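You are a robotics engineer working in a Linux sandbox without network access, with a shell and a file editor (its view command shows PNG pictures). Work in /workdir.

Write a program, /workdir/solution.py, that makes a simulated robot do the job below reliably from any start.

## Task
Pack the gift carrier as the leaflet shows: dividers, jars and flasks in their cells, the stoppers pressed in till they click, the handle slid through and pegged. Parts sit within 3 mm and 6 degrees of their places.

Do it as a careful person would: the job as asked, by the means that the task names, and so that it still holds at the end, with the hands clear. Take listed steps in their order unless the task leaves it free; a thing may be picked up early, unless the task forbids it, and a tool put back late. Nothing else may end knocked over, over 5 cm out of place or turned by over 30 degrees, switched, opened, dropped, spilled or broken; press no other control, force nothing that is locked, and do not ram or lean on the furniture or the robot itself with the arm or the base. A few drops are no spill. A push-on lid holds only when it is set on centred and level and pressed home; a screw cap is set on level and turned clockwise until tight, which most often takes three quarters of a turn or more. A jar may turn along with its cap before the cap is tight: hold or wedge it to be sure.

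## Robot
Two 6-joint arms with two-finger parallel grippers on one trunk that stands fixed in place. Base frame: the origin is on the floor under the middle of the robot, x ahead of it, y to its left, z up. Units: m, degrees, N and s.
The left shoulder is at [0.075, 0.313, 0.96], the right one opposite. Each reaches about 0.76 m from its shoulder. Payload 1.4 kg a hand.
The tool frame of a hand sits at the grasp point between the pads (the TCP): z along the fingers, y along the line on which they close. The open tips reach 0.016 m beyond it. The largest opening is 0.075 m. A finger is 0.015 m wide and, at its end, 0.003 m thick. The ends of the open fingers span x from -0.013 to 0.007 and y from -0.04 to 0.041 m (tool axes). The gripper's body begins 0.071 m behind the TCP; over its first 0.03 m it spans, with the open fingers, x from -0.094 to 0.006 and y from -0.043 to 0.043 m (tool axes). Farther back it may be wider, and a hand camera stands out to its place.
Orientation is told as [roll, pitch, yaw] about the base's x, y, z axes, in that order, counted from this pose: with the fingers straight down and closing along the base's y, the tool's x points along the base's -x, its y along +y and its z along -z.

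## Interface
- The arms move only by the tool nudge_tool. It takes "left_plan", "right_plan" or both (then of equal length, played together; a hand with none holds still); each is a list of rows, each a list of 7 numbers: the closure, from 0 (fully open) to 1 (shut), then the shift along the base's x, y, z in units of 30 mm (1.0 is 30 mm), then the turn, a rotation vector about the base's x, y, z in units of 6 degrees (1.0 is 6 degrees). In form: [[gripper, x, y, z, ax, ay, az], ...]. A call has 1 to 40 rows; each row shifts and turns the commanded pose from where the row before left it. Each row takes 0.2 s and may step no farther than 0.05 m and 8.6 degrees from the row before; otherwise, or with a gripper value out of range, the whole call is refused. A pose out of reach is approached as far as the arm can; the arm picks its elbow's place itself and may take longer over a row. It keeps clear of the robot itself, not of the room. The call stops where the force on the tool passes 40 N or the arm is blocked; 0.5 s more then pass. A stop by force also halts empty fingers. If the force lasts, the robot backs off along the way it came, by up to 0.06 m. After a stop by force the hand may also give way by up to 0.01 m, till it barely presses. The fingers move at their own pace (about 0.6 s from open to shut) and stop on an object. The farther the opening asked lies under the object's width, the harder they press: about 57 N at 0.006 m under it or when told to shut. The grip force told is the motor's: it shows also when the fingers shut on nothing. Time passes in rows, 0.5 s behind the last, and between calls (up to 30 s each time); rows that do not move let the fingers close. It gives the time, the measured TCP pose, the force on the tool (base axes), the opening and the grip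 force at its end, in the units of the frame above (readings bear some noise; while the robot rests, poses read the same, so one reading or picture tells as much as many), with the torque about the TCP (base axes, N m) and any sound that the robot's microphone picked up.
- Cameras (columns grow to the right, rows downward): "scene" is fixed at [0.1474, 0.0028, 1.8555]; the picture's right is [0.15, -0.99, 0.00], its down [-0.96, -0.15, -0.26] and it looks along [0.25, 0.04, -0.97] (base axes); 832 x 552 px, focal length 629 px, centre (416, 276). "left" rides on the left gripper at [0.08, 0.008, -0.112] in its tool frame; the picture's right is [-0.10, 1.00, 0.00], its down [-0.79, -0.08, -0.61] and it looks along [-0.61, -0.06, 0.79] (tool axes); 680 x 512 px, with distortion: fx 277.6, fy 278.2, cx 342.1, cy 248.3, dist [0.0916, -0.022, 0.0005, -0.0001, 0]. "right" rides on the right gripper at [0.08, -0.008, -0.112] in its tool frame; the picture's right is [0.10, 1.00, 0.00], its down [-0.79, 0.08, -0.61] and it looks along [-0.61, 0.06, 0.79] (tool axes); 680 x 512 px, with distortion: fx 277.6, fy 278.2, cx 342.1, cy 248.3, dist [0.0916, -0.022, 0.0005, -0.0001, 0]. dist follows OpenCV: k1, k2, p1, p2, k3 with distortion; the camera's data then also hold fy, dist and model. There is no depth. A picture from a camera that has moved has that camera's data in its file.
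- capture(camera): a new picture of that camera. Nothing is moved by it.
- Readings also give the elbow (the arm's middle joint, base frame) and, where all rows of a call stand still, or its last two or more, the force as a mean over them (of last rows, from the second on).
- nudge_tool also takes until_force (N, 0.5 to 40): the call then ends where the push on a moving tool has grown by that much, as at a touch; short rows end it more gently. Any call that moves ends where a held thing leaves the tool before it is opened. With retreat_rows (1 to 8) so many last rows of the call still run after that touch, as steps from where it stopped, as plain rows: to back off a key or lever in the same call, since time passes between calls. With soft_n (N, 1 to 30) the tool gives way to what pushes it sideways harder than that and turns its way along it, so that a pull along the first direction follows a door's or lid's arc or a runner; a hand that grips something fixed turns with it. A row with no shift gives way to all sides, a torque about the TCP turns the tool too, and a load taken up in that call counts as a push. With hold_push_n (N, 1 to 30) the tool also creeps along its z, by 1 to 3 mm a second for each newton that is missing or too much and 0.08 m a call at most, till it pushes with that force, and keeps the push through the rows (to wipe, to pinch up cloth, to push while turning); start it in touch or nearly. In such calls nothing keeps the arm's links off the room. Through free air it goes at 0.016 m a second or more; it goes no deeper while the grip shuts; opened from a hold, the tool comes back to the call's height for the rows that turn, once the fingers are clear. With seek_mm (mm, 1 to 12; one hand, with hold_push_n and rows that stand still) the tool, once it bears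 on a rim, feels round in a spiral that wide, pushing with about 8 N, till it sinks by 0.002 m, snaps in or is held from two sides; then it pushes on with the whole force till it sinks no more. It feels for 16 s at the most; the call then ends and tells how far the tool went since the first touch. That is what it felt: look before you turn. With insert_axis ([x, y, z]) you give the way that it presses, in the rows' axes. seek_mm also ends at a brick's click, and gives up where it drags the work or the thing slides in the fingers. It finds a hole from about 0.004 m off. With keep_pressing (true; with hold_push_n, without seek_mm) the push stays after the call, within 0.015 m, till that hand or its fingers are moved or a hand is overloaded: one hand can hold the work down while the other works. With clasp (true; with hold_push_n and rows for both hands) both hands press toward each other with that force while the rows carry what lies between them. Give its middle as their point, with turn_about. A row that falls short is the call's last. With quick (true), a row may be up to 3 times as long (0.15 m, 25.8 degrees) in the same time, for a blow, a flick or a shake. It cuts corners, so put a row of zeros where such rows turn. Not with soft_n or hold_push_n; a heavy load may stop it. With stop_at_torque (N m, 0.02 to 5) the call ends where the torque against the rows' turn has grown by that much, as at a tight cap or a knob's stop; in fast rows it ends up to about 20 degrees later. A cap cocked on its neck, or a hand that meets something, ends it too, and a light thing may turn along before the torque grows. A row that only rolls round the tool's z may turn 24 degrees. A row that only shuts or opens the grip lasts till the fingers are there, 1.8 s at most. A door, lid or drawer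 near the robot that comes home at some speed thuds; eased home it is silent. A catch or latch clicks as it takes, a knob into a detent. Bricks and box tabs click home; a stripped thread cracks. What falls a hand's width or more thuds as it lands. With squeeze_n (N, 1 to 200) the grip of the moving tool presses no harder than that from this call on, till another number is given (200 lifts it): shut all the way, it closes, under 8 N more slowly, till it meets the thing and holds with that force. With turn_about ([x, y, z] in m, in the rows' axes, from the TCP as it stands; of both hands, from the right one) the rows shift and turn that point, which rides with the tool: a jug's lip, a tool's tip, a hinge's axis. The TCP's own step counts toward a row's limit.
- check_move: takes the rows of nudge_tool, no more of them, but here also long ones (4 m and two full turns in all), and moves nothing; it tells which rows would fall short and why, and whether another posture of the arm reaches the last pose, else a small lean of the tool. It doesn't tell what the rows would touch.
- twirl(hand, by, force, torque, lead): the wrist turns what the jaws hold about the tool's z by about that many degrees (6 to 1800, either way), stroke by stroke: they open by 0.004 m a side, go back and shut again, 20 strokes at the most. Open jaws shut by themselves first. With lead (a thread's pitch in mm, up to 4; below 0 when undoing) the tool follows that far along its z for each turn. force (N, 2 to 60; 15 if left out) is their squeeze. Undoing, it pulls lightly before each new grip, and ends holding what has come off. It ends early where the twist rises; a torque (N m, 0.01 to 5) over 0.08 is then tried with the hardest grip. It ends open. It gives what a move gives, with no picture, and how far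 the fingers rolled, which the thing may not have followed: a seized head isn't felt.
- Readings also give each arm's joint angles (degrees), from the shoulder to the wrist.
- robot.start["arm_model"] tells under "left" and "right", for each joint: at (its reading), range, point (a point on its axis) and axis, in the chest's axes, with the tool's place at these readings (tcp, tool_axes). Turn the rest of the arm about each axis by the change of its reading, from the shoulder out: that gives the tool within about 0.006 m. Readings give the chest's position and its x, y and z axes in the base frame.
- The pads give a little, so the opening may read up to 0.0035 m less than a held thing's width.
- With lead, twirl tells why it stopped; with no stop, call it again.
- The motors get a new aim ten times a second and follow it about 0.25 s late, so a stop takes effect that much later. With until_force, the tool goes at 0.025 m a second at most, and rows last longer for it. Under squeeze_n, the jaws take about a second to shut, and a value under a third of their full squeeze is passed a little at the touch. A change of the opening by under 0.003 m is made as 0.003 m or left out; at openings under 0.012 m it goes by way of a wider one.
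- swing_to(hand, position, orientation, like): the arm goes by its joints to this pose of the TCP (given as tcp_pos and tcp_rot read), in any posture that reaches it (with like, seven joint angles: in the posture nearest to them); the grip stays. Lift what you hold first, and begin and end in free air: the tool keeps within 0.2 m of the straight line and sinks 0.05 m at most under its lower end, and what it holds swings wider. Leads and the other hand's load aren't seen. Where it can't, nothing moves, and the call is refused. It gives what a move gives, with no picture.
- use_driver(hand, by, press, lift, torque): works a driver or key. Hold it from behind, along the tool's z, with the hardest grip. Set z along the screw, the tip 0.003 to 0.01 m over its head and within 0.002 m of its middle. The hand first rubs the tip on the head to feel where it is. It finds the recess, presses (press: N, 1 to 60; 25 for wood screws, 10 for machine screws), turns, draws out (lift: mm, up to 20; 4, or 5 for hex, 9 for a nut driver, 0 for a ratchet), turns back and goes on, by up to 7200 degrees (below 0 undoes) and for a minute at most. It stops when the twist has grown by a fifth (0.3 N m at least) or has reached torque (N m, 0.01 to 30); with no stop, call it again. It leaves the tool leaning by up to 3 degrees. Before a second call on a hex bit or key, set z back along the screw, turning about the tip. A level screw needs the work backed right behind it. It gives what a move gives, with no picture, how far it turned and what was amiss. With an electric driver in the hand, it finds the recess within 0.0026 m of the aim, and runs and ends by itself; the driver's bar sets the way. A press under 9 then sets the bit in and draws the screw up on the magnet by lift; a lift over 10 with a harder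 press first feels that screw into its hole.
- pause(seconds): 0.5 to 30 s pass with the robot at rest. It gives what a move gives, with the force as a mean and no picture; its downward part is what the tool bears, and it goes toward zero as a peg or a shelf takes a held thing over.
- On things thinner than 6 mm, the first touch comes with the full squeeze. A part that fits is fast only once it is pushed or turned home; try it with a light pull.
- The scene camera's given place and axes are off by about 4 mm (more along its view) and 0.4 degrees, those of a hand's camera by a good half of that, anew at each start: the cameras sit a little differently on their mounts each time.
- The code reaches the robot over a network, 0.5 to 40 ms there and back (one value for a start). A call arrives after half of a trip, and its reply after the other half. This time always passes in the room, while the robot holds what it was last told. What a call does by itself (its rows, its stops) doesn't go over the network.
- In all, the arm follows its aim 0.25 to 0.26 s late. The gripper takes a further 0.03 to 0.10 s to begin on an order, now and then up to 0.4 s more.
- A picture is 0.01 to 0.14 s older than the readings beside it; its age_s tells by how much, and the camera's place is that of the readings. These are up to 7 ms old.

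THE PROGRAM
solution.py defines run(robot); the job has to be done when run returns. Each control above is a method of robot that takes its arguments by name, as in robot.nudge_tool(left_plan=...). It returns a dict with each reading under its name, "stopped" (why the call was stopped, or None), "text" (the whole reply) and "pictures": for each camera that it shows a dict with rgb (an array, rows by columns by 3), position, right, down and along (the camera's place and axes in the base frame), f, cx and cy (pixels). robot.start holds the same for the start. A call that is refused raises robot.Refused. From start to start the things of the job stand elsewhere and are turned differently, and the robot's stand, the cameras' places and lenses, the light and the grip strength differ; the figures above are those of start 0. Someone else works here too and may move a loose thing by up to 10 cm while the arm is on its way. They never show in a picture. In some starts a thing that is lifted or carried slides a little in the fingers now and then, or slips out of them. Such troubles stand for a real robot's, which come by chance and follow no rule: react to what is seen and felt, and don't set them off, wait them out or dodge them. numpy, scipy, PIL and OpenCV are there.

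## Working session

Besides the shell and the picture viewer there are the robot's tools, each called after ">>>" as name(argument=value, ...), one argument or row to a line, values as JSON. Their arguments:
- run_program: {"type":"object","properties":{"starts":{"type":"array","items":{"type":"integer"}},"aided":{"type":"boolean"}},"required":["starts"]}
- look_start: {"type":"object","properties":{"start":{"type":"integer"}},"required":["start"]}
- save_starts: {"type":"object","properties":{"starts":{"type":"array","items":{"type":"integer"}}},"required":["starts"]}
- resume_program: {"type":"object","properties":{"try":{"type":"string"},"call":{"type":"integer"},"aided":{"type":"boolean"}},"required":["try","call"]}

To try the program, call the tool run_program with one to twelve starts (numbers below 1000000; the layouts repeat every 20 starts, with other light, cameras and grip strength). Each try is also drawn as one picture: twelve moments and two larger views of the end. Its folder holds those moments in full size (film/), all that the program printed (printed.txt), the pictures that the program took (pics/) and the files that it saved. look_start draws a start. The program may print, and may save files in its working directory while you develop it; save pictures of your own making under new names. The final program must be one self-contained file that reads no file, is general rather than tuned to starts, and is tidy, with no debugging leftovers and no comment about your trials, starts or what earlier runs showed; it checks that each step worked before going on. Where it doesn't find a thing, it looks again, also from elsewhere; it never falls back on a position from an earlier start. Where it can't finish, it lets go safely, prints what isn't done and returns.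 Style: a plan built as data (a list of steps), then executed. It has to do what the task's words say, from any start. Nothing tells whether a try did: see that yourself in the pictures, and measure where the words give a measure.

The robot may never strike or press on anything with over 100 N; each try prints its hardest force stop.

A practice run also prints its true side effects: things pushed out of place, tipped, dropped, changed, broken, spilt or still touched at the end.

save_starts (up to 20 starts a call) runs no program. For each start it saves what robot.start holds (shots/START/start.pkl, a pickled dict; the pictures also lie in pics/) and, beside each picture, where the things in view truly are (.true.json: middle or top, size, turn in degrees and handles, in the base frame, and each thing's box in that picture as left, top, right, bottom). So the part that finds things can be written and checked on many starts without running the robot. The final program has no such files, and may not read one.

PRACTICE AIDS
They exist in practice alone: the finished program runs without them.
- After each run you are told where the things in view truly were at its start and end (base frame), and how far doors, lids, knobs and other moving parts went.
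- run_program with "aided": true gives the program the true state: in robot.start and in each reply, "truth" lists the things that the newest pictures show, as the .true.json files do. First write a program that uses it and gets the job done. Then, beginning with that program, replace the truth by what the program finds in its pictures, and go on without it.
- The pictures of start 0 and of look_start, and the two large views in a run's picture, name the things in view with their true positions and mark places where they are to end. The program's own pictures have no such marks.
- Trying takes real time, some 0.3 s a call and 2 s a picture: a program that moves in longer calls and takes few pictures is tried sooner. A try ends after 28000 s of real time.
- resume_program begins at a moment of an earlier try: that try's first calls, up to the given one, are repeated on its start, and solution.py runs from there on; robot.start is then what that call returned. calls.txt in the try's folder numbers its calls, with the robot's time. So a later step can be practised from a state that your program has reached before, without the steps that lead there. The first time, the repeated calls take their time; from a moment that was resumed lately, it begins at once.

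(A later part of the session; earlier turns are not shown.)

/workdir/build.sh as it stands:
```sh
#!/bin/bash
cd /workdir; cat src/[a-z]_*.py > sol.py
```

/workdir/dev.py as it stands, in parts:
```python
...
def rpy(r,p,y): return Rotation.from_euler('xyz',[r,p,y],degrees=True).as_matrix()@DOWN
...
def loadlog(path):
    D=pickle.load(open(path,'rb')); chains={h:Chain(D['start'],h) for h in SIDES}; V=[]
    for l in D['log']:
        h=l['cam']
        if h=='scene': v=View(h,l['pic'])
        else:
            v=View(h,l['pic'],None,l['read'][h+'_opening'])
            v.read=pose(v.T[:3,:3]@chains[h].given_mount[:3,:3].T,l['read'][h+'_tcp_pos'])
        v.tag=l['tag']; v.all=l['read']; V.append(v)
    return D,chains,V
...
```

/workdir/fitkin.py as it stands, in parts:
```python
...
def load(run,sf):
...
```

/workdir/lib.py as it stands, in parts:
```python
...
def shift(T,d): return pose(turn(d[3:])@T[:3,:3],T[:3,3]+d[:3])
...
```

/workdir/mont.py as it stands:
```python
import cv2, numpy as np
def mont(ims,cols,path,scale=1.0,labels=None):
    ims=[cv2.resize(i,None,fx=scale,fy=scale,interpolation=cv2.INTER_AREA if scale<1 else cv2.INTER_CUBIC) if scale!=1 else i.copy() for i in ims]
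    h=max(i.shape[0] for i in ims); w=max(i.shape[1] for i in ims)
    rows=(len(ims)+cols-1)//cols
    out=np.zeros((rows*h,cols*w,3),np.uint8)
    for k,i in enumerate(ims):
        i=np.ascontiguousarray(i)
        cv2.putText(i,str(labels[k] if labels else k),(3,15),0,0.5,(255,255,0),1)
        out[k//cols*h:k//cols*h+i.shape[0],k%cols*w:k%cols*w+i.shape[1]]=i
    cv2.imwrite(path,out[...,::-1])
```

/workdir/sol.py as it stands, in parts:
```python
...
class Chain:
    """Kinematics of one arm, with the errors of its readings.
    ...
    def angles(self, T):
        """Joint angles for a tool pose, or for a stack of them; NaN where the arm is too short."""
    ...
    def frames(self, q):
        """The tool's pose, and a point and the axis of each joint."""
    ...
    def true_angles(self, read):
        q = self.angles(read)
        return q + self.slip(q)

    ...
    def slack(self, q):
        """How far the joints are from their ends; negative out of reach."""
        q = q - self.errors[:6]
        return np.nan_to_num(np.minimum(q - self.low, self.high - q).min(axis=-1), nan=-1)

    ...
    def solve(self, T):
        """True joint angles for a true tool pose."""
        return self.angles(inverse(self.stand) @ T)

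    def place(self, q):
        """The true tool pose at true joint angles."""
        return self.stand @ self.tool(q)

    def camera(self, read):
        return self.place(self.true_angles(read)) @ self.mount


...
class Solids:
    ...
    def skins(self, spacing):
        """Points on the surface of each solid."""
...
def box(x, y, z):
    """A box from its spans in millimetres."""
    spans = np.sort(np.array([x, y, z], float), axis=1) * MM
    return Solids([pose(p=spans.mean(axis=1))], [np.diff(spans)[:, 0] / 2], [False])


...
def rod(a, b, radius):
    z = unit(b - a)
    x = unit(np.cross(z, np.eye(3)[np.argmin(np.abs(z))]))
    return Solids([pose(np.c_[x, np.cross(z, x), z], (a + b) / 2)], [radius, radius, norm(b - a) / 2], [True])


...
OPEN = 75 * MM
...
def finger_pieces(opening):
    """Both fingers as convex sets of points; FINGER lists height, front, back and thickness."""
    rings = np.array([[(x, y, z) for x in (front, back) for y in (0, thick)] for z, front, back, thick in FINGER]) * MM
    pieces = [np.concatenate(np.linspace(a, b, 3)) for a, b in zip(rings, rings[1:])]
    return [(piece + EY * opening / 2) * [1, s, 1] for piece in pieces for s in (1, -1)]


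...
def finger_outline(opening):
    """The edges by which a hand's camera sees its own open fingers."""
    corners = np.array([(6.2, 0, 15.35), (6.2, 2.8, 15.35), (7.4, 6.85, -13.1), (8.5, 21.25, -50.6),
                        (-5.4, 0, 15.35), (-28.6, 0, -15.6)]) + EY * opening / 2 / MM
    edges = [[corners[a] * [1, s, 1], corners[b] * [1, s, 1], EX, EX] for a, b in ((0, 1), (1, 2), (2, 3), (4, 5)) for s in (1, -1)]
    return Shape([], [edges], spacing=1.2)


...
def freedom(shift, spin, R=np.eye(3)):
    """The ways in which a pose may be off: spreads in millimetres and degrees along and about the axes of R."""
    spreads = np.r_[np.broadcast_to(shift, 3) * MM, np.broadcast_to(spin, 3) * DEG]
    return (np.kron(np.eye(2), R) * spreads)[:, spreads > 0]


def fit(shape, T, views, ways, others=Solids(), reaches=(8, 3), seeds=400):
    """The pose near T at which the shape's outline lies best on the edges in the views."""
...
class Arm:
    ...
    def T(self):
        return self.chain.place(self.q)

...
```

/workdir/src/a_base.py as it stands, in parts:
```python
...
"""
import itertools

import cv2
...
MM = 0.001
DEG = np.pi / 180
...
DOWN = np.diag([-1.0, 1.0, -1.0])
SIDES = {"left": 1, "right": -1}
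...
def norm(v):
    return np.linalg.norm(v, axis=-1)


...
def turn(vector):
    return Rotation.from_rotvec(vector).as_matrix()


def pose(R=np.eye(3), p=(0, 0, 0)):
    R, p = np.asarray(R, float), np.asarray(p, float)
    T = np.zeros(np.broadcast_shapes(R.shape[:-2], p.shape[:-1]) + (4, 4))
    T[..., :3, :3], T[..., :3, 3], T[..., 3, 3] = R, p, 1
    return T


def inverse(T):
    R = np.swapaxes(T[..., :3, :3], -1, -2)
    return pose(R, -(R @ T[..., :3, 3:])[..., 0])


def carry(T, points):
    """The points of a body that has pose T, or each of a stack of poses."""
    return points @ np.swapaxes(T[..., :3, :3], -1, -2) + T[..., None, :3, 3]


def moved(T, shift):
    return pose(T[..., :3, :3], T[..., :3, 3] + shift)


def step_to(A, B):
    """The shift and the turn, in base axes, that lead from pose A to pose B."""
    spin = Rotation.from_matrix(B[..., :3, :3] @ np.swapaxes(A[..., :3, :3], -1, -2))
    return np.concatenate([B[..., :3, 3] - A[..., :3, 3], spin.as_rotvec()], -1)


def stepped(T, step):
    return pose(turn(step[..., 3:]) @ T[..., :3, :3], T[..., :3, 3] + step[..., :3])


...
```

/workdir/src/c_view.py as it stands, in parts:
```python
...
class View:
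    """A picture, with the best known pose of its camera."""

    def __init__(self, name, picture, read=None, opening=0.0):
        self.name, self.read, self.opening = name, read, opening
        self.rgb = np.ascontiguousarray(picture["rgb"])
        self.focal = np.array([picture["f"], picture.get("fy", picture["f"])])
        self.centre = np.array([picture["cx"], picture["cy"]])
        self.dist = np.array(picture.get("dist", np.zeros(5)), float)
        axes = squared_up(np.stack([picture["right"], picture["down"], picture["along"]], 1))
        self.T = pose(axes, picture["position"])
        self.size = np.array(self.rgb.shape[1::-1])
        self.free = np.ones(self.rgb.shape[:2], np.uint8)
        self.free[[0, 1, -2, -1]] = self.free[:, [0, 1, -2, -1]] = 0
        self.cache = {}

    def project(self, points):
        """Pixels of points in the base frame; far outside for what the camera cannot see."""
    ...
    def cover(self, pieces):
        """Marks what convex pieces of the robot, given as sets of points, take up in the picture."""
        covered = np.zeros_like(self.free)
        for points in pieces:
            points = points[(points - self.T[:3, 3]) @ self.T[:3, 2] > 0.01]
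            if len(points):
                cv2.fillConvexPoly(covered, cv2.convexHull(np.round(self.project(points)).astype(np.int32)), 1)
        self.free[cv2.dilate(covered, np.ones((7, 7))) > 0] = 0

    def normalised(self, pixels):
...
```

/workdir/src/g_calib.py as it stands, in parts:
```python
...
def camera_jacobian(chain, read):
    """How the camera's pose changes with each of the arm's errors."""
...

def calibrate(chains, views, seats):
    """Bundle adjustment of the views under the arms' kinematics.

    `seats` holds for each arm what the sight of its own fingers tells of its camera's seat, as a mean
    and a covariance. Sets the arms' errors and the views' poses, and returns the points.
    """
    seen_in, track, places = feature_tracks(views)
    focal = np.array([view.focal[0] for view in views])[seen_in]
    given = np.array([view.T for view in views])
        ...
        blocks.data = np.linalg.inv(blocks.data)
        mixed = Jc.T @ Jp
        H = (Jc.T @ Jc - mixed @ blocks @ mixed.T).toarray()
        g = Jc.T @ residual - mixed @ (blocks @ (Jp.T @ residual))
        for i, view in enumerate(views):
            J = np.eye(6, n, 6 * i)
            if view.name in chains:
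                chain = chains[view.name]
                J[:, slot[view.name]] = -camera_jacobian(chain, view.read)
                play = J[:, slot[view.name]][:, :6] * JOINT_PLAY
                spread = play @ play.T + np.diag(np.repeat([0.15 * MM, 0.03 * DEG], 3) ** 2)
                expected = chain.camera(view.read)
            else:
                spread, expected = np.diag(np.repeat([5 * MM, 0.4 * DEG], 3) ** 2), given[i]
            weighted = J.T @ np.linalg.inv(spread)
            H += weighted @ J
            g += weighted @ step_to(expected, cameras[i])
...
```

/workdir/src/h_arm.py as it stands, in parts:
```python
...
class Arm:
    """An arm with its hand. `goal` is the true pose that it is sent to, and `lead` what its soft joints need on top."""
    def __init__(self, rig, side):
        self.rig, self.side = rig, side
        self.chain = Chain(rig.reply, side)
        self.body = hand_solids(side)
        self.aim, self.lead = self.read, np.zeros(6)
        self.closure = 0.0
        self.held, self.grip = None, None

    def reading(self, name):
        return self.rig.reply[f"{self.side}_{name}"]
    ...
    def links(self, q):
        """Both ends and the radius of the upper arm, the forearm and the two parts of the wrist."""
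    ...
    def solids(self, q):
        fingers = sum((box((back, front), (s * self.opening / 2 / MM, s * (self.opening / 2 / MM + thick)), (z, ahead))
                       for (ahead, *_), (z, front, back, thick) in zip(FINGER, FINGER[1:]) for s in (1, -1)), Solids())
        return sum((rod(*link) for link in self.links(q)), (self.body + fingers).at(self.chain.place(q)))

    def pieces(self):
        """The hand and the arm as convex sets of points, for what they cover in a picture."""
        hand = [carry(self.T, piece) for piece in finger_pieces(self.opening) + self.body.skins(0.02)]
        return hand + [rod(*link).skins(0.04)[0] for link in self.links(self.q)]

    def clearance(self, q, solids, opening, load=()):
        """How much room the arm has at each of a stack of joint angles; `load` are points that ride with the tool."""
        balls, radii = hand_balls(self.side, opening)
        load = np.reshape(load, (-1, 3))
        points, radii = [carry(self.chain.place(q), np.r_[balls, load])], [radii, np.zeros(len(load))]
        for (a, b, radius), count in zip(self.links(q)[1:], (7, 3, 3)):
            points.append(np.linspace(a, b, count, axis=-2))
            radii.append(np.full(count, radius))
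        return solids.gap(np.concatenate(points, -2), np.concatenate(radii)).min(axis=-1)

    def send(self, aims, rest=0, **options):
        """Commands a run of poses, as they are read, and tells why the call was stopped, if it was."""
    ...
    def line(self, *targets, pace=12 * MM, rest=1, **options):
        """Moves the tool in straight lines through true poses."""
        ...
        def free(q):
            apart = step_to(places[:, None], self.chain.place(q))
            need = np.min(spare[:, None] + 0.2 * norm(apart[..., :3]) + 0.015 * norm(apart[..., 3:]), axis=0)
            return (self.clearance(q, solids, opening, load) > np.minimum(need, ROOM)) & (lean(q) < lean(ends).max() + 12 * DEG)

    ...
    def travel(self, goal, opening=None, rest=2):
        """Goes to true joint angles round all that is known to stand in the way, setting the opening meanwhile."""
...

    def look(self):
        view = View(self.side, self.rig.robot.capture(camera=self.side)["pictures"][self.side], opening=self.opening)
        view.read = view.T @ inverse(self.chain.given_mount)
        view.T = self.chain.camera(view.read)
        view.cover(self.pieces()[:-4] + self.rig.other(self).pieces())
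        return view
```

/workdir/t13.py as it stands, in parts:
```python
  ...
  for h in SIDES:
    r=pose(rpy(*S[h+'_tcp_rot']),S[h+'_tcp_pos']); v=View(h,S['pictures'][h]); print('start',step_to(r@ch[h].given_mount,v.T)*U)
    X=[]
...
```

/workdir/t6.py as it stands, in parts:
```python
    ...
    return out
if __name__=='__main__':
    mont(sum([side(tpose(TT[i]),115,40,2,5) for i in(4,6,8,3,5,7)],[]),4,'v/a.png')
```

```bash
cd /workdir; df -h . | tail -1; ls runs/004_start16/pics | head -5; head -5 runs/004_start16/calls.txt
python - <<'E'
import re
p='src/h_arm.py'; s=open(p).read()
a=s.index('    def pieces(self):'); b=s.index('    def clearance')
s=s[:a]+s[b:]
a=s.index('    def look(self):')
s=s[:a]+'''
'''
s=s.replace("        self.held, self.grip = None, None\n","        self.held, self.grip = None, None\n        self.offsets = []\n")
s=s.replace('''    def clearance(''','''    def pieces(self, T, opening):
        """The hand, its camera and the arm as convex sets of points, for what they cover in a picture."""
        hand = [carry(T, piece) for piece in finger_pieces(opening) + self.body.skins(0.02)]
        return hand + [rod(*link).skins(0.04)[0] for link in self.links(self.chain.solve(T))]

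    def clearance(''')
open(p,'w').write(s)
p='src/c_view.py'; s=open(p).read()
s=s.replace('''    def __init__(self, name, picture, read=None, opening=0.0):
        self.name, self.read, self.opening = name, read, opening
''','''    def __init__(self, name, picture, hands=None):
        self.name, self.hands = name, hands
''').replace('''"""A picture, with the best known pose of its camera."""''','''"""A picture, with the best known pose of its camera and the pose and opening that were read of each hand."""''')
s=s.replace('''        self.free = np.ones(self.rgb.shape[:2], np.uint8)
        self.free[[0, 1, -2, -1]] = self.free[:, [0, 1, -2, -1]] = 0
        self.cache = {}
''','''        self.cache = {}
        self.cover([])
''')
s=s.replace('''        covered = np.zeros_like(self.free)
''','''        covered = np.zeros(self.rgb.shape[:2], np.uint8)
        covered[[0, -1]] = covered[:, [0, -1]] = 1
''').replace('''        self.free[cv2.dilate(covered, np.ones((7, 7))) > 0] = 0
''','''        self.free = 1 - cv2.dilate(covered, np.ones((7, 7)))
''')
open(p,'w').write(s)
p='src/g_calib.py'; s=open(p).read()
s=s.replace("camera_jacobian(chain, view.read)","camera_jacobian(chain, view.hands[view.name][0])").replace("chain.camera(view.read)","chain.camera(view.hands[view.name][0])")
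s=s.replace('''def calibrate(''','''def camera_seat(chain, views):
    """What the sight of its own open fingers tells of a camera's seat, as a mean and a covariance."""
    own = [copy.copy(view) for view in views if view.hands[view.name][1] > OPEN - 2 * MM]
    for view in own:
        view.T = chain.given_mount
        view.cover([])
    lever = np.eye(6)
    lever[:3, 3:] = np.cross(np.eye(3), chain.given_mount[:3, 3]).T
    match = fit(finger_outline(OPEN), np.eye(4), own, np.linalg.inv(lever) @ freedom(2.3, 0.25), reaches=(12, 5, 3), seeds=1500)
    seat = step_to(chain.given_mount, inverse(match.T) @ chain.given_mount)
    return seat, lever @ match.covariance @ lever.T + np.diag(np.repeat([0.3 * MM, 0.05 * DEG], 3) ** 2)


def calibrate(''')
open(p,'w').write(s)
p='src/a_base.py'; s=open(p).read()
s=s.replace("import itertools\n","import copy\nimport itertools\n")
open(p,'w').write(s)
E
cat > src/i_rig.py <<'E'
# ---------------------------------------------------------------- the robot in its room

STATIONS = np.array([
    [37, -89, 77, 94, -6, 37], [35, -55, 44, 93, -35, -105], [62, -80, 93, 85, -36, -79], [37, -111, 125, 76, -54, -98],
    [-28, -148, 96, 87, 30, 58], [-43, -108, 114, 41, -4, -95], [-14, -97, 90, 85, -2, -26], [-10, -73, 68, 91, 9, -38],
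    [-34, -57, 45, 86, 9, -101], [-39, -58, 48, 88, 2, 107], [-34, -77, 92, 77, 63, 98], [34, -72, 67, 75, -3, 104]]) * DEG
TRUNK = box((-400, 145), (-420, 420), (0, 925)) + box((-400, 120), (-120, 120), (0, 1100))
UNSEEN_ROOM = box((-400, 2000), (-2000, 2000), (0, 945)) + box((610, 2000), (-2000, 2000), (0, 1100))


class Rig:
    """The robot with what it knows of its surroundings."""

    def __init__(self, robot):
        self.robot, self.reply = robot, robot.start
        self.draw = np.random.default_rng(0)
        self.arms = {side: Arm(self, side) for side in SIDES}
        self.room = UNSEEN_ROOM
        self.things = []
        self.overhead = None

    def other(self, arm):
        return next(each for each in self.arms.values() if each is not arm)

    def obstacles(self, arm):
        other = self.other(arm)
        return sum((thing.solids for thing in self.things if thing is not arm.held), TRUNK + self.room + other.solids(other.q))

    def station(self, arm, number=0):
        """Joint angles from which a hand's camera sees the table; the first of them is out of the way."""
        s = SIDES[arm.side]
        return STATIONS[number] * [s, 1, 1, 1, s, s]

    def look(self, name):
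        view = View(name, self.robot.capture(camera=name)["pictures"][name],
                    {side: (arm.read, arm.opening) for side, arm in self.arms.items()})
        if name in self.arms:
            arm = self.arms[name]
            read = view.T @ inverse(arm.chain.given_mount)
            arm.offsets.append(step_to(read, arm.read))
            view.hands[name] = stepped(read, np.median(arm.offsets, axis=0)), arm.opening
            view.T = arm.chain.camera(view.hands[name][0])
        elif self.overhead is not None:
            view.T = self.overhead
        self.mask(view)
        return view

    def mask(self, view):
        pieces = []
        for side, arm in self.arms.items():
            read, opening = view.hands[side]
            if side == view.name:
                pieces += arm.pieces(view.T @ inverse(arm.chain.mount), opening)[:-6]
            else:
                pieces += arm.pieces(arm.chain.place(arm.chain.true_angles(read)), opening)
        view.cover(pieces)

    def tour(self):
        """Pictures of the table from all stations of both arms and from above."""
        views = []
        for arm in self.arms.values():
            arm.travel(self.station(arm), OPEN)
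        for arm in self.arms.values():
            for number in [*range(1, len(STATIONS)), 0]:
                arm.travel(self.station(arm, number), OPEN if number % 2 == 0 else 0.0)
                views.append(self.look(arm.side))
        return views + [self.look("scene")]


E
./build.sh
cat > rec.py <<'E'
"""development only: counts and logs the calls"""
import pickle,time,numpy as np
class Rec:
    def __init__(s,robot,n=0): s.robot=robot; s.start=robot.start; s.Refused=robot.Refused; s.n=n; s.log=[]; s.truth=robot.start.get('truth')
    def __getattr__(s,k):
        if k.startswith('__'): raise AttributeError(k)
        f=getattr(s.robot,k)
        def g(**a):
            r=f(**a); s.n+=1
            if r.get('truth'): s.truth=r['truth']
            s.log.append((k,a,{x:y for x,y in r.items() if x!='pictures'})); return r
        return g
E
cat > solution.py <<'E'
import sys; sys.path.insert(0,'/workdir')
from dev import *
from rec import Rec
def run(robot):
    r=Rec(robot); rig=Rig(r); t=time.time()
    views=rig.tour(); print('tour',time.time()-t,rig.reply['time'])
    for v in views: v.rgb=cv2.imencode('.png',v.rgb)[1]; v.free=None
    pickle.dump(dict(start={k:v for k,v in robot.start.items() if k!='pictures'},views=views,log=r.log),open('survey.pkl','wb'))
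    if robot.start['left_tcp_pos'][0]!=0.2324: return
    arm=rig.arms['left']; L=[]
    car=[t for t in robot.start['truth'] if 'gift' in t['name']][0]; print(car)
    for p,R in (([.345,.10,.80],rpy(0,0,0)),([.345,.10,.80],rpy(0,-25,-60))):
        arm.closure=1.
        arm.line(pose(R,np.array(p)+[0,0,.2]),pace=.04); arm.line(pose(R,p),pace=.03)
        print(arm.line(pose(R,np.array(p)-[0,0,.04]),pace=.004,until_force=8),rig.reply['left_tcp_pos'])
        for d in [[0,0,-2]]*7+[[1.5,0,0]]*2+[[-1.5,0,0]]*4+[[1.5,0,0]]*2+[[0,1.5,0]]*2+[[0,-1.5,0]]*4+[[0,1.5,0]]*2+[[0,0,2]]*7:
            if d[2]<0 and norm(np.array(rig.reply['left_ft_force']))>29: continue
            st=arm.send([moved(arm.aim,np.array(d)*MM)],rest=3)
            L.append((arm.aim,arm.read,rig.reply['left_ft_force'],rig.reply['left_torque'],rig.reply.get('left_mean force')))
            print(d,st,step_to(arm.read,arm.aim)*U,np.array(arm.read[:3,3]*1000),L[-1][2:])
        arm.line(pose(R,np.array(p)+[0,0,.2]),pace=.03)
    pickle.dump(L,open('L.pkl','wb'))
E
```

```text
/dev/vda        252G  2.1G   80G   3% /
000_left.json
000_left.png
000_right.json
000_right.png
000_scene.json
1 1.0 s nudge_tool
2 3.9 s nudge_tool
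3 3.9 s capture
4 4.7 s nudge_tool
5 9.0 s nudge_tool
```

>>> run_program(
  starts=[0],
  aided=true,
)

```text
start 0: the program crashed; ended at 0 s after 0 calls; force stops 0; side effects: none; picture: runs/006_start0/film.png
truly, at the start (base frame, m): gift carrier middle [0.505, 0.102, 0.846], turned -93.0 degrees; long card divider middle [0.604, -0.207, 0.798], turned -86.0 degrees; carrier handle middle [0.461, -0.183, 0.787], turned -93.0 degrees; small ajvar jar middle [0.466, 0.275, 0.818], turned -90.0 degrees; brandy flask middle [0.566, 0.451, 0.827], turned -90.0 degrees; small plum butter jar middle [0.485, 0.453, 0.818], turned 119.0 degrees; brandy flask middle [0.566, 0.363, 0.827], turned -90.0 degrees; small apricot jar middle [0.484, 0.356, 0.818], turned -145.0 degrees; brandy flask middle [0.566, 0.275, 0.827], turned -90.0 degrees; short card divider middle [0.554, -0.21, 0.798], turned -86.0 degrees; handle peg middle [0.367, -0.162, 0.777], turned -9.0 degrees; short card divider middle [0.506, -0.213, 0.798], turned -86.0 degrees; handle peg middle [0.397, -0.326, 0.777], turned 11.0 degrees; flask stopper middle [0.417, 0.427, 0.783], turned 91.0 degrees; flask stopper middle [0.408, 0.307, 0.784], turned 47.0 degrees; flask stopper middle [0.358, 0.252, 0.784], turned 91.0 degrees
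truly, at the end (base frame, m): gift carrier middle [0.505, 0.102, 0.846], turned -93.0 degrees; long card divider middle [0.604, -0.207, 0.798], turned -86.0 degrees; carrier handle middle [0.461, -0.183, 0.787], turned -93.0 degrees; small ajvar jar middle [0.466, 0.275, 0.818], turned -90.0 degrees; brandy flask middle [0.566, 0.451, 0.827], turned -90.0 degrees; small plum butter jar middle [0.485, 0.453, 0.818], turned 119.0 degrees; brandy flask middle [0.566, 0.363, 0.827], turned -90.0 degrees; small apricot jar middle [0.484, 0.356, 0.818], turned -145.0 degrees; brandy flask middle [0.566, 0.275, 0.827], turned -90.0 degrees; short card divider middle [0.554, -0.21, 0.798], turned -86.0 degrees; handle peg middle [0.367, -0.162, 0.777], turned -9.0 degrees; short card divider middle [0.506, -0.213, 0.798], turned -86.0 degrees; handle peg middle [0.397, -0.326, 0.777], turned 11.0 degrees; flask stopper middle [0.417, 0.427, 0.783], turned 91.0 degrees; flask stopper middle [0.408, 0.307, 0.784], turned 47.0 degrees; flask stopper middle [0.358, 0.252, 0.784], turned 91.0 degrees
Traceback (most recent call last):
  File "solution.py", line 6, in run
    views=rig.tour(); print('tour',time.time()-t,rig.reply['time'])
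  File "/workdir/sol.py", line 1024, in tour
    arm.travel(self.station(arm), OPEN)
    ~~~~~~~~~~^^^^^^^^^^^^^^^^^^^^^^^^^
  File "/workdir/sol.py", line 950, in travel
    path = self.route(goal, self.rig.obstacles(self), widest)
  File "/workdir/sol.py", line 939, in route
    if (a, b) not in checked and not free(np.linspace(nodes[a], nodes[b], int(length[a, b] / 0.007) + 3)).all():
                                     ~~~~^^^^^^^^^^^^^^^^^^^^^^^^^^^^^^^^^^^^^^^^^^^^^^^^^^^^^^^^^^^^^^^^
  File "/workdir/sol.py", line 919, in free
    apart = step_to(places[:, None], self.chain.place(q))
  File "/workdir/sol.py", line 71, in step_to
    spin = Rotation.from_matrix(B[..., :3, :3] @ np.swapaxes(A[..., :3, :3], -1, -2))
  File "scipy/spatial/transform/_rotation.pyx", line 1128, in scipy.spatial.transform._rotation.Rotation.from_matrix
ValueError: Expected `matrix` to have shape (3, 3) or (N, 3, 3), got (2, 10, 3, 3)
```

```bash
cd /workdir; python - <<'E'
p='src/a_base.py'; s=open(p).read()
s=s.replace('''    return Rotation.from_rotvec(vector).as_matrix()
''','''    return Rotation.from_rotvec(np.reshape(vector, (-1, 3))).as_matrix().reshape(*np.shape(vector), 3)
''')
s=s.replace('''    spin = Rotation.from_matrix(B[..., :3, :3] @ np.swapaxes(A[..., :3, :3], -1, -2))
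    return np.concatenate([B[..., :3, 3] - A[..., :3, 3], spin.as_rotvec()], -1)
''','''    shift, spin = B[..., :3, 3] - A[..., :3, 3], B[..., :3, :3] @ np.swapaxes(A[..., :3, :3], -1, -2)
    return np.concatenate([shift, Rotation.from_matrix(spin.reshape(-1, 3, 3)).as_rotvec().reshape(shift.shape)], -1)
''')
open(p,'w').write(s)
E
./build.sh
cat > fake.py <<'E'
"""development only: a robot that follows its rows exactly"""
from dev import *
class Fake:
    Refused=RuntimeError
    def __init__(s,n):
        s.start=pickle.load(open(f'/workdir/shots/{n}/start.pkl','rb')); s.r={k:v for k,v in s.start.items()}; s.r['stopped']=None; s.n=0
        s.T={h:pose(rpy(*s.r[h+'_tcp_rot']),s.r[h+'_tcp_pos']) for h in SIDES}; s.ch={h:Chain(s.start,h) for h in SIDES}
    def nudge_tool(s,**k):
        s.r=dict(s.r); s.n+=1
        for h in SIDES:
            rows=k.get(h+'_plan')
            if not rows: continue
            assert 1<=len(rows)<=40
            for r in rows:
                d=np.array(r[1:])*np.repeat([.03,6*DEG],3); assert norm(d[:3])<.05 and norm(d[3:])<8.6*DEG and 0<=r[0]<=1,r
                s.T[h]=stepped(s.T[h],d); c=s.ch[h]
                if c.slack(c.angles(s.T[h])+c.errors[:6])<-1*DEG: print('FAKE: out of range',c.angles(s.T[h])/DEG)
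            s.r['time']+=.2*len(rows)+.5
            s.r[h+'_tcp_pos']=s.T[h][:3,3].tolist(); s.r[h+'_tcp_rot']=Rotation.from_matrix(s.T[h][:3,:3]@DOWN.T).as_euler('xyz',degrees=True).tolist(); s.r[h+'_opening']=OPEN*(1-r[0])
        return s.r
    def capture(s,camera):
        p=dict(s.start['pictures'][camera])
        if camera in s.T:
            C=s.T[camera]@s.ch[camera].given_mount; p.update(position=C[:3,3],right=C[:3,0],down=C[:3,1],along=C[:3,2])
        return dict(pictures={camera:p})
if __name__=='__main__':
    f=Fake(0); rig=Rig(f); t=time.time(); V=rig.tour(); print(time.time()-t,f.n,f.r['time'])
E
python fake.py
```

```text
0.44969654083251953 26 96.00000000000001
```

>>> run_program(
  starts=[0],
  aided=true,
)

```text
start 0: the program ran to its end; ended at 194 s after 117 calls; force stops 0; side effects: none; picture: runs/007_start0/film.png
truly, at the start (base frame, m): gift carrier middle [0.505, 0.102, 0.846], turned -93.0 degrees; long card divider middle [0.604, -0.207, 0.798], turned -86.0 degrees; carrier handle middle [0.461, -0.183, 0.787], turned -93.0 degrees; small ajvar jar middle [0.466, 0.275, 0.818], turned -90.0 degrees; brandy flask middle [0.566, 0.451, 0.827], turned -90.0 degrees; small plum butter jar middle [0.485, 0.453, 0.818], turned 119.0 degrees; brandy flask middle [0.566, 0.363, 0.827], turned -90.0 degrees; small apricot jar middle [0.484, 0.356, 0.818], turned -145.0 degrees; brandy flask middle [0.566, 0.275, 0.827], turned -90.0 degrees; short card divider middle [0.554, -0.21, 0.798], turned -86.0 degrees; handle peg middle [0.367, -0.162, 0.777], turned -9.0 degrees; short card divider middle [0.506, -0.213, 0.798], turned -86.0 degrees; handle peg middle [0.397, -0.326, 0.777], turned 11.0 degrees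; flask stopper middle [0.417, 0.427, 0.783], turned 91.0 degrees; flask stopper middle [0.408, 0.307, 0.784], turned 47.0 degrees; flask stopper middle [0.358, 0.252, 0.784], turned 91.0 degrees
truly, at the end (base frame, m): gift carrier middle [0.505, 0.102, 0.846], turned -93.0 degrees; long card divider middle [0.604, -0.207, 0.798], turned -86.0 degrees; carrier handle middle [0.461, -0.183, 0.787], turned -93.0 degrees; small ajvar jar middle [0.466, 0.275, 0.818], turned -90.0 degrees; brandy flask middle [0.566, 0.451, 0.827], turned -90.0 degrees; small plum butter jar middle [0.485, 0.453, 0.818], turned 119.0 degrees; brandy flask middle [0.566, 0.363, 0.827], turned -90.0 degrees; small apricot jar middle [0.484, 0.356, 0.818], turned -145.0 degrees; brandy flask middle [0.566, 0.275, 0.827], turned -90.0 degrees; short card divider middle [0.554, -0.21, 0.798], turned -86.0 degrees; handle peg middle [0.367, -0.162, 0.777], turned -9.0 degrees; short card divider middle [0.506, -0.213, 0.798], turned -86.0 degrees; handle peg middle [0.397, -0.326, 0.777], turned 11.0 degrees; flask stopper middle [0.417, 0.427, 0.783], turned 91.0 degrees; flask stopper middle [0.408, 0.307, 0.784], turned 47.0 degrees; flask stopper middle [0.358, 0.252, 0.784], turned 91.0 degrees
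.4 780.4] ([-4.6, 6.4, 28.8], [0.21, 0.25, 0.02], [-3.62, 5.64, 29.54])
[-1.5, 0, 0] None [-0.3  -0.1  -5.7   0.6   0.36  0.1 ] [343.7  99.3 780.1] ([-2.6, 5.4, 30.1], [0.28, 0.29, 0.01], [-2.56, 5.56, 29.93])
[1.5, 0, 0] None [ 0.9  -0.3  -5.6   0.56  0.23  0.04] [344.   99.5 780. ] ([-5.7, 6.6, 27.8], [0.22, 0.17, 0.03], [-5.79, 5.6, 28.92])
[1.5, 0, 0] None [ 2.4  -0.5  -5.3   0.35 -0.   -0.02] [344.   99.7 779.7] ([-5.7, 5.9, 29.0], [0.27, 0.2, 0.0], [-6.3, 5.78, 29.2])
[0, 1.5, 0] None [ 1.4   0.8  -6.9   0.79  0.05 -0.03] [345.   99.9 781.3] ([-3.4, 3.6, 29.7], [0.31, 0.3, 0.0], [-3.74, 3.84, 29.26])
[0, 1.5, 0] None [ 1.8   1.5  -6.2   1.01 -0.13 -0.2 ] [344.6 100.7 780.6] ([-4.1, 3.3, 29.3], [0.24, 0.31, 0.04], [-3.76, 3.5, 29.54])
[0, -1.5, 0] None [ 1.8   1.   -6.5   1.01 -0.13 -0.  ] [344.6  99.7 780.9] ([-4.3, 5.6, 29.9], [0.21, 0.27, 0.01], [-3.66, 5.67, 29.09])
[0, -1.5, 0] None [ 2.   -0.3  -6.    0.62 -0.26  0.05] [344.4  99.5 780.4] ([-5.3, 6.8, 29.6], [0.17, 0.23, 0.0], [-5.15, 6.49, 29.12])
[0, -1.5, 0] None [ 1.8  -1.4  -6.5   0.44 -0.16  0.07] [344.6  99.1 780.9] ([-5.2, 6.5, 28.4], [0.2, 0.16, 0.0], [-5.58, 6.78, 28.78])
[0, -1.5, 0] None [ 2.   -2.9  -5.7   0.05 -0.29  0.03] [344.4  99.1 780.1] ([-5.6, 6.9, 29.4], [0.18, 0.18, 0.05], [-5.43, 6.78, 29.24])
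[0, 1.5, 0] None [ 1.8  -1.6  -6.5   0.23 -0.18  0.03] [344.6  99.3 780.9] ([-3.0, 4.8, 30.5], [0.3, 0.3, 0.02], [-3.74, 4.18, 29.78])
[0, 1.5, 0] None [ 1.6  -0.6  -6.3   0.54 -0.31 -0.05] [344.8  99.8 780.7] ([-6.9, 5.3, 28.5], [0.23, 0.21, 0.08], [-5.22, 4.29, 29.31])
[0, 0, 2] None [ 1.2  -0.1  -5.3   0.54 -0.31 -0.05] [345.2  99.3 781.7] ([-5.6, 3.4, 25.2], [0.17, 0.12, 0.06], [-5.48, 5.24, 25.48])
[0, 0, 2] None [ 1.4   0.1  -3.8   0.58 -0.18 -0.09] [345.   99.1 782.2] ([-1.0, 1.7, 19.0], [0.17, 0.23, 0.04], [-0.72, 2.75, 19.56])
[0, 0, 2] None [ 1.2   0.2  -2.3   0.58 -0.18  0.01] [345.2  99.  782.7] ([-1.2, 2.5, 15.6], [0.1, 0.16, 0.04], [-0.65, 2.56, 15.2])
[0, 0, 2] None [ 1.    0.5  -0.8   0.52  0.1  -0.02] [345.4  98.7 783.2] ([1.7, 1.0, 10.7], [0.07, 0.21, -0.01], [1.65, 1.04, 10.43])
[0, 0, 2] None [0.8  0.6  0.8  0.56 0.23 0.04] [345.6  98.6 783.6] ([0.1, 2.1, 5.5], [-0.03, 0.02, 0.03], [0.29, 0.95, 5.69])
[0, 0, 2] None [0.5  0.6  1.9  0.56 0.23 0.04] [345.9  98.6 784.5] ([2.9, -1.3, -2.4], [-0.05, 0.01, 0.03], [2.28, -1.42, -1.2])
[0, 0, 2] None [ 0.8  -0.1   2.9   0.56  0.23 -0.06] [345.6  99.3 785.5] ([1.7, -1.8, -3.2], [-0.02, -0.03, 0.06], [1.36, -0.91, -3.42])
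```

```bash
cd /workdir; ls runs
```

```text
002_start0
003_start0
003_start16
004_start16
005_start16
006_start0
007_start0
```

```bash
cd /workdir; cat runs/007_start0/printed.txt | cut -c1-170 | head -70
```

```text
tour 71.41349530220032 97.0
{'name': 'gift carrier', 'centre': [0.505, 0.102, 0.846], 'size': [0.208, 0.143, 0.172], 'yaw': -93.0, 'tilt': 0, 'foot_top_z': [0.76, 0.932]}
stopped in row 10 (left hand): the force on the tool changed by as much as was asked; the commanded pose now lies on the row's line, as far along as the tool got [0.3435,
[0, 0, -2] None [-0.7  0.2 -1.3 -0.1 -0.1 -0.1] [344.2 100.5 776. ] ([-0.5, -0.7, 4.8], [0.04, 0.04, 0.01], [-1.52, 0.89, 5.11])
[0, 0, -2] None [ 0.2  0.9 -3.  -0.1 -0.1  0.1] [343.3  99.8 775.7] ([1.6, -0.2, 9.3], [0.1, 0.01, -0.02], [1.36, -0.21, 9.76])
[0, 0, -2] None [-0.2  0.2 -4.7 -0.1 -0.2  0. ] [343.7 100.5 775.4] ([0.1, 0.2, 12.8], [0.09, -0.02, -0.01], [0.93, -0.07, 12.26])
[0, 0, -2] None [-0.2  0.1 -6.4 -0.1 -0.2 -0.1] [343.7 100.6 775.1] ([0.9, 0.3, 13.9], [0.06, 0.0, 0.0], [1.15, -0.37, 14.47])
[0, 0, -2] None [ 0.1  0.2 -7.7 -0.  -0.3 -0.1] [343.4 100.5 774.4] ([0.8, -0.5, 18.7], [0.11, 0.0, -0.02], [1.75, -0.15, 18.15])
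[0, 0, -2] None [ 0.4  0.4 -9.4 -0.  -0.4 -0.1] [343.1 100.3 774.1] ([2.4, 0.7, 21.4], [0.12, -0.03, 0.02], [2.55, 0.01, 21.15])
[0, 0, -2] None [  2.   -0.3 -10.1  -0.1  -0.9  -0.1] [341.5 101.  772.8] ([1.7, 0.6, 27.0], [0.09, -0.14, 0.04], [1.25, 0.92, 26.12])
[1.5, 0, 0] None [  3.4  -0.1 -10.1  -0.2  -1.1  -0.1] [341.6 100.8 772.8] ([2.0, 1.2, 26.6], [0.08, -0.12, -0.02], [1.29, 1.2, 26.07])
[1.5, 0, 0] None [  3.3   0.3 -10.8  -0.2  -1.   -0.1] [343.2 100.4 773.5] ([1.5, 0.9, 25.0], [0.08, -0.08, 0.0], [1.0, 0.85, 25.19])
[-1.5, 0, 0] None [  3.4  -0.3 -10.4  -0.3  -1.2  -0.1] [341.6 101.  773.1] ([3.8, 0.1, 23.2], [0.13, -0.03, -0.03], [3.01, -0.3, 23.4])
[-1.5, 0, 0] None [  2.3  -0.4 -10.2  -0.2  -1.2  -0.1] [341.2 101.1 772.9] ([4.0, -1.0, 24.5], [0.11, -0.02, -0.03], [4.0, -0.36, 23.76])
[-1.5, 0, 0] None [  1.3  -0.4 -10.   -0.2  -1.1  -0.1] [340.7 101.1 772.7] ([4.5, 0.4, 26.3], [0.08, 0.0, 0.03], [4.72, 0.16, 25.93])
[-1.5, 0, 0] None [  0.   -0.2 -10.2  -0.1  -0.8   0. ] [340.5 100.9 772.9] ([4.7, 2.2, 25.8], [0.06, -0.01, 0.03], [4.07, 0.96, 25.02])
[1.5, 0, 0] None [  0.8  -0.2 -10.1  -0.2  -1.    0. ] [341.2 100.9 772.8] ([2.0, 0.8, 25.3], [0.07, -0.11, 0.02], [2.02, 1.5, 26.11])
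[1.5, 0, 0] None [  1.6  -0.2 -10.1  -0.2  -1.1  -0.1] [341.9 100.9 772.8] ([1.1, 2.1, 26.9], [0.1, -0.11, -0.01], [1.41, 1.12, 26.21])
[0, 1.5, 0] None [  2.5   0.7 -10.1  -0.1  -1.1  -0.1] [341.  101.5 772.8] ([4.5, -1.0, 24.6], [0.12, -0.01, 0.0], [3.62, -0.42, 24.87])
[0, 1.5, 0] None [  2.4   1.7 -10.1   0.3  -1.   -0.3] [341.1 102.  772.8] ([3.7, -1.2, 24.6], [0.14, 0.01, -0.02], [4.0, -1.02, 24.11])
[0, -1.5, 0] None [  1.2   1.4 -10.7   0.4  -0.9  -0.2] [342.3 100.8 773.4] ([1.1, 1.1, 24.7], [0.04, -0.05, 0.02], [1.9, 1.48, 25.23])
[0, -1.5, 0] None [  1.5   0.1 -10.7   0.2  -0.9  -0.1] [342.  100.6 773.4] ([2.4, 2.1, 25.3], [0.04, -0.09, 0.04], [2.48, 2.07, 24.85])
[0, -1.5, 0] None [  1.6  -1.3 -10.5  -0.1  -1.    0. ] [341.9 100.5 773.2] ([2.1, 2.6, 25.8], [0.01, -0.06, 0.05], [2.15, 2.42, 25.45])
[0, -1.5, 0] None [  2.    -2.   -10.5   -0.51  -0.9    0.31] [341.5  99.7 773.2] ([2.4, 1.5, 24.1], [0.06, -0.02, -0.05], [3.17, 2.06, 24.65])
[0, 1.5, 0] None [  2.    -0.9  -10.4   -0.6   -0.9    0.21] [341.5 100.1 773.1] ([2.3, 1.2, 23.8], [0.17, -0.07, -0.03], [2.84, 0.94, 24.24])
[0, 1.5, 0] None [  2.5   -0.3  -10.3   -0.4   -1.1    0.11] [341. 101. 773.] ([3.1, -0.3, 24.2], [0.1, -0.01, 0.0], [3.54, -0.41, 24.37])
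[0, 0, 2] None [ 1.4  0.2 -9.  -0.3 -0.9  0.1] [342.1 100.5 773.7] ([3.5, -0.9, 21.5], [0.14, 0.02, -0.01], [3.76, -0.49, 22.38])
[0, 0, 2] None [ 0.6  0.6 -7.7 -0.  -0.5  0.1] [342.9 100.1 774.4] ([0.2, 2.4, 19.4], [0.05, -0.07, -0.02], [2.27, 0.4, 19.69])
[0, 0, 2] None [ 0.1  0.5 -6.5 -0.  -0.4 -0. ] [343.4 100.2 775.2] ([2.5, -0.7, 14.8], [0.1, 0.02, -0.01], [2.1, -0.39, 15.39])
[0, 0, 2] None [ 0.1  0.7 -4.8  0.1 -0.3  0.1] [343.4 100.  775.5] ([3.6, -1.8, 12.5], [0.09, 0.04, -0.02], [4.02, -1.24, 13.02])
[0, 0, 2] None [ 0.1  0.9 -3.1  0.1 -0.3  0.1] [343.4  99.8 775.8] ([3.0, -0.6, 9.1], [0.04, 0.01, -0.03], [3.24, -0.92, 9.69])
[0, 0, 2] None [ 0.1  0.9 -1.6  0.1 -0.3  0.1] [343.4  99.8 776.3] ([2.6, -1.3, 5.8], [0.01, 0.05, -0.03], [3.2, -0.83, 5.98])
[0, 0, 2] None [ 0.2  0.9 -0.2  0.1 -0.3  0.1] [343.3  99.8 776.9] ([2.5, -1.3, 1.2], [-0.03, 0.06, 0.0], [2.85, -0.8, 1.92])
stopped in row 8 (left hand): the force on the tool changed by as much as was asked; the commanded pose now lies on the row's line, as far along as the tool got [0.3464, 
[0, 0, -2] None [ 0.1  -0.9  -0.8   0.17  0.1  -0.1 ] [346.3 100.1 783.2] ([1.3, -0.7, 11.0], [0.16, 0.16, 0.07], [0.5, -0.32, 10.52])
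[0, 0, -2] None [ 0.4  -0.9  -2.3   0.17  0.1  -0.1 ] [346.  100.1 782.7] ([-0.9, 1.4, 15.7], [0.21, 0.15, 0.05], [-1.08, 1.25, 15.58])
[0, 0, -2] None [ 1.2  -0.3  -3.6   0.26  0.15 -0.  ] [345.2  99.5 782. ] ([-3.0, 2.5, 22.9], [0.25, 0.25, 0.05], [-1.76, 2.33, 23.04])
[0, 0, -2] None [ 1.4  -0.4  -5.2   0.44  0.05 -0.02] [345.   99.6 781.6] ([-3.8, 4.3, 26.7], [0.24, 0.27, 0.04], [-3.09, 3.23, 27.29])
[0, 0, -2] None [ 2.1  -0.6  -5.8   0.36 -0.21  0.07] [344.3  99.8 780.2] ([-6.9, 6.3, 28.8], [0.25, 0.13, 0.02], [-6.51, 5.45, 29.08])
[1.5, 0, 0] None [ 3.4  -0.8  -5.5   0.33 -0.55 -0.01] [344.5 100.  779.9] ([-6.3, 5.3, 29.2], [0.26, 0.17, 0.06], [-6.7, 5.25, 29.49])
[1.5, 0, 0] None [ 4.2  -0.9  -5.6   0.47 -0.78 -0.08] [345.2 100.1 780. ] ([-7.3, 4.9, 30.2], [0.25, 0.14, -0.02], [-6.49, 5.21, 29.41])
[-1.5, 0, 0] None [ 3.2  -0.6  -5.5   0.59 -0.6  -0.02] [344.7  99.8 779.9] ([-4.1, 4.7, 31.0], [0.27, 0.31, 0.04], [-3.74, 4.37, 30.35])
[-1.5, 0, 0] None [ 1.7  -0.4  -6.6   0.67 -0.34 -0.01] [344.7  99.6 781. ] ([-3.0, 5.6, 29.3], [0.26, 0.34, 0.01], [-3.06, 4.98, 29.41])
[-1.5, 0, 0] None [ 0.7  -0.2  -6.    0.65  0.07  0.03] [344.2  99.4 780.4] ([-4.6, 6.4, 28.8], [0.21, 0.25, 0.02], [-3.62, 5.64, 29.54])
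[-1.5, 0, 0] None [-0.3  -0.1  -5.7   0.6   0.36  0.1 ] [343.7  99.3 780.1] ([-2.6, 5.4, 30.1], [0.28, 0.29, 0.01], [-2.56, 5.56, 29.93])
[1.5, 0, 0] None [ 0.9  -0.3  -5.6   0.56  0.23  0.04] [344.   99.5 780. ] ([-5.7, 6.6, 27.8], [0.22, 0.17, 0.03], [-5.79, 5.6, 28.92])
[1.5, 0, 0] None [ 2.4  -0.5  -5.3   0.35 -0.   -0.02] [344.   99.7 779.7] ([-5.7, 5.9, 29.0], [0.27, 0.2, 0.0], [-6.3, 5.78, 29.2])
[0, 1.5, 0] None [ 1.4   0.8  -6.9   0.79  0.05 -0.03] [345.   99.9 781.3] ([-3.4, 3.6, 29.7], [0.31, 0.3, 0.0], [-3.74, 3.84, 29.26])
[0, 1.5, 0] None [ 1.8   1.5  -6.2   1.01 -0.13 -0.2 ] [344.6 100.7 780.6] ([-4.1, 3.3, 29.3], [0.24, 0.31, 0.04], [-3.76, 3.5, 29.54])
[0, -1.5, 0] None [ 1.8   1.   -6.5   1.01 -0.13 -0.  ] [344.6  99.7 780.9] ([-4.3, 5.6, 29.9], [0.21, 0.27, 0.01], [-3.66, 5.67, 29.09])
[0, -1.5, 0] None [ 2.   -0.3  -6.    0.62 -0.26  0.05] [344.4  99.5 780.4] ([-5.3, 6.8, 29.6], [0.17, 0.23, 0.0], [-5.15, 6.49, 29.12])
[0, -1.5, 0] None [ 1.8  -1.4  -6.5   0.44 -0.16  0.07] [344.6  99.1 780.9] ([-5.2, 6.5, 28.4], [0.2, 0.16, 0.0], [-5.58, 6.78, 28.78])
[0, -1.5, 0] None [ 2.   -2.9  -5.7   0.05 -0.29  0.03] [344.4  99.1 780.1] ([-5.6, 6.9, 29.4], [0.18, 0.18, 0.05], [-5.43, 6.78, 29.24])
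[0, 1.5, 0] None [ 1.8  -1.6  -6.5   0.23 -0.18  0.03] [344.6  99.3 780.9] ([-3.0, 4.8, 30.5], [0.3, 0.3, 0.02], [-3.74, 4.18, 29.78])
[0, 1.5, 0] None [ 1.6  -0.6  -6.3   0.54 -0.31 -0.05] [344.8  99.8 780.7] ([-6.9, 5.3, 28.5], [0.23, 0.21, 0.08], [-5.22, 4.29, 29.31])
[0, 0, 2] None [ 1.2  -0.1  -5.3   0.54 -0.31 -0.05] [345.2  99.3 781.7] ([-5.6, 3.4, 25.2], [0.17, 0.12, 0.06], [-5.48, 5.24, 25.48])
[0, 0, 2] None [ 1.4   0.1  -3.8   0.58 -0.18 -0.09] [345.   99.1 782.2] ([-1.0, 1.7, 19.0], [0.17, 0.23, 0.04], [-0.72, 2.75, 19.56])
[0, 0, 2] None [ 1.2   0.2  -2.3   0.58 -0.18  0.01] [345.2  99.  782.7] ([-1.2, 2.5, 15.6], [0.1, 0.16, 0.04], [-0.65, 2.56, 15.2])
[0, 0, 2] None [ 1.    0.5  -0.8   0.52  0.1  -0.02] [345.4  98.7 783.2] ([1.7, 1.0, 10.7], [0.07, 0.21, -0.01], [1.65, 1.04, 10.43])
[0, 0, 2] None [0.8  0.6  0.8  0.56 0.23 0.04] [345.6  98.6 783.6] ([0.1, 2.1, 5.5], [-0.03, 0.02, 0.03], [0.29, 0.95, 5.69])
[0, 0, 2] None [0.5  0.6  1.9  0.56 0.23 0.04] [345.9  98.6 784.5] ([2.9, -1.3, -2.4], [-0.05, 0.01, 0.03], [2.28, -1.42, -1.2])
[0, 0, 2] None [ 0.8  -0.1   2.9   0.56  0.23 -0.06] [345.6  99.3 785.5] ([1.7, -1.8, -3.2], [-0.02, -0.03, 0.06], [1.36, -0.91, -3.42])
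```

View /workdir/runs/007_start0/film.png

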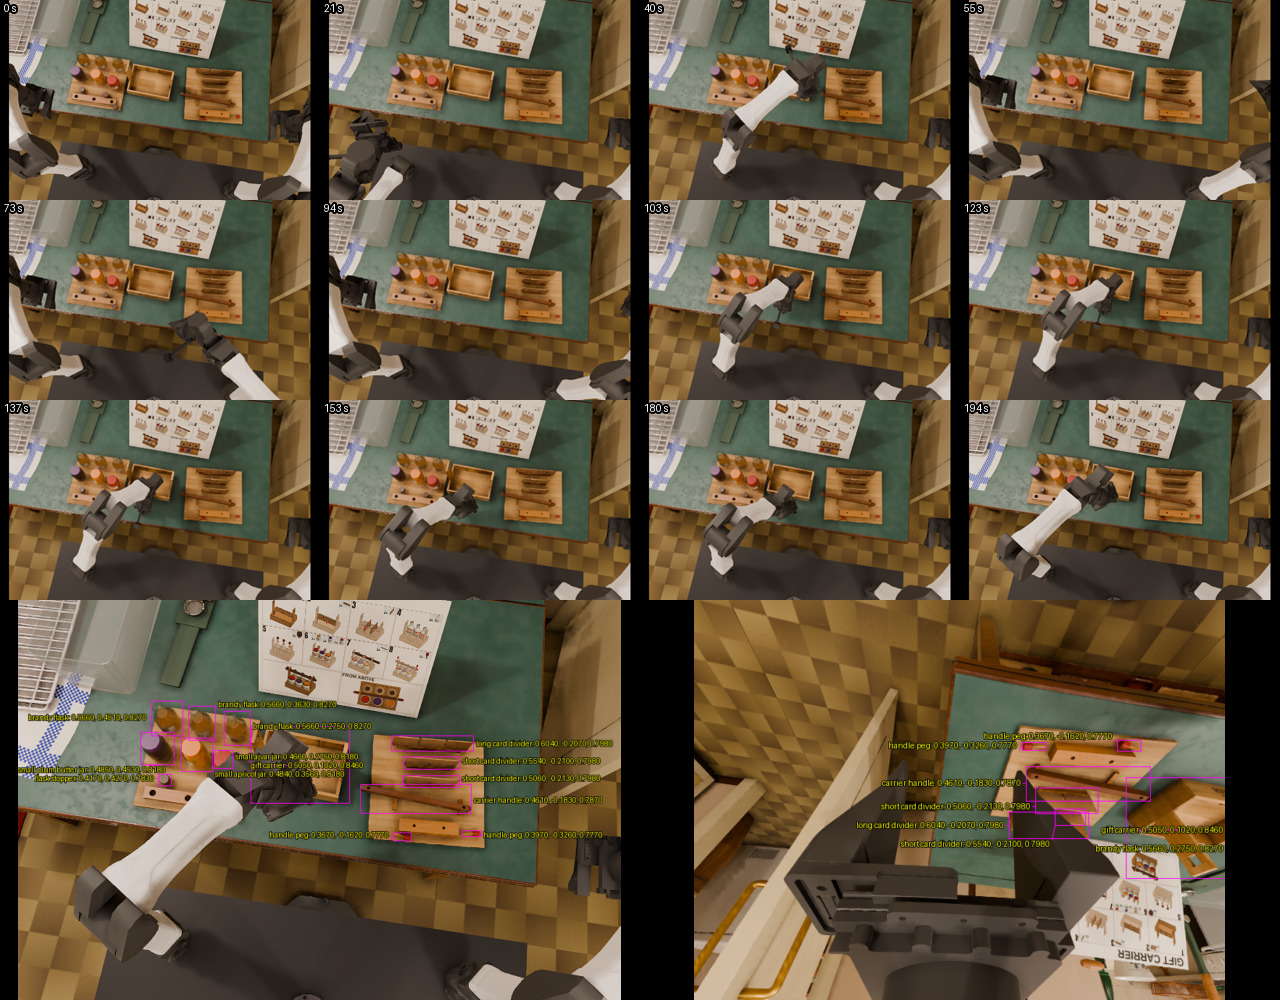

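```bash
cd /workdir; cat > t13.py <<'E'
from dev import *
L=pickle.load(open('runs/007_start0/L.pkl','rb')); S=pickle.load(open('shots/0/start.pkl','rb')); c=Chain(S,'left')
X=[];Y=[]
for aim,read,F,M,Fm in L:
    q=c.angles(read); T,p,a=c.frames(q); J=np.r_[np.cross(a,T[:3,3]-p).T,a.T]
    X.append(c.angles(aim)-q); Y.append(-J.T@np.r_[Fm or F,M])
X=np.array(X);Y=np.array(Y)
for j in range(6):
    A=np.c_[X[:,j],np.ones(len(X))]; k=np.linalg.lstsq(A,Y[:,j],rcond=None)[0]; print(j,k,np.std(Y[:,j]-A@k),Y[:,j].std(),X[:,j].std()/DEG)
E
python t13.py; sed -i "s/if robot.start\['left_tcp_pos'\]\[0\]!=0.2324: return/return/" solution.py
```

```text
0 [56.79 -0.45] 0.28044706796341146 0.30149533989605404 0.11166964995247415
1 [254.15   2.76] 1.3520083866984753 2.4917610770322356 0.47186439748465947
2 [63.95  3.15] 0.986032354102177 1.2397325681521185 0.6732562523778967
3 [13.67  0.08] 0.32557861195575855 0.4365428190703601 1.218529578024401
4 [2.96 0.07] 0.1134804473948228 0.1141550929981858 0.23971223666342453
5 [10.29  0.04] 0.07746322463923043 0.08165321672400559 0.14377857574830236
```

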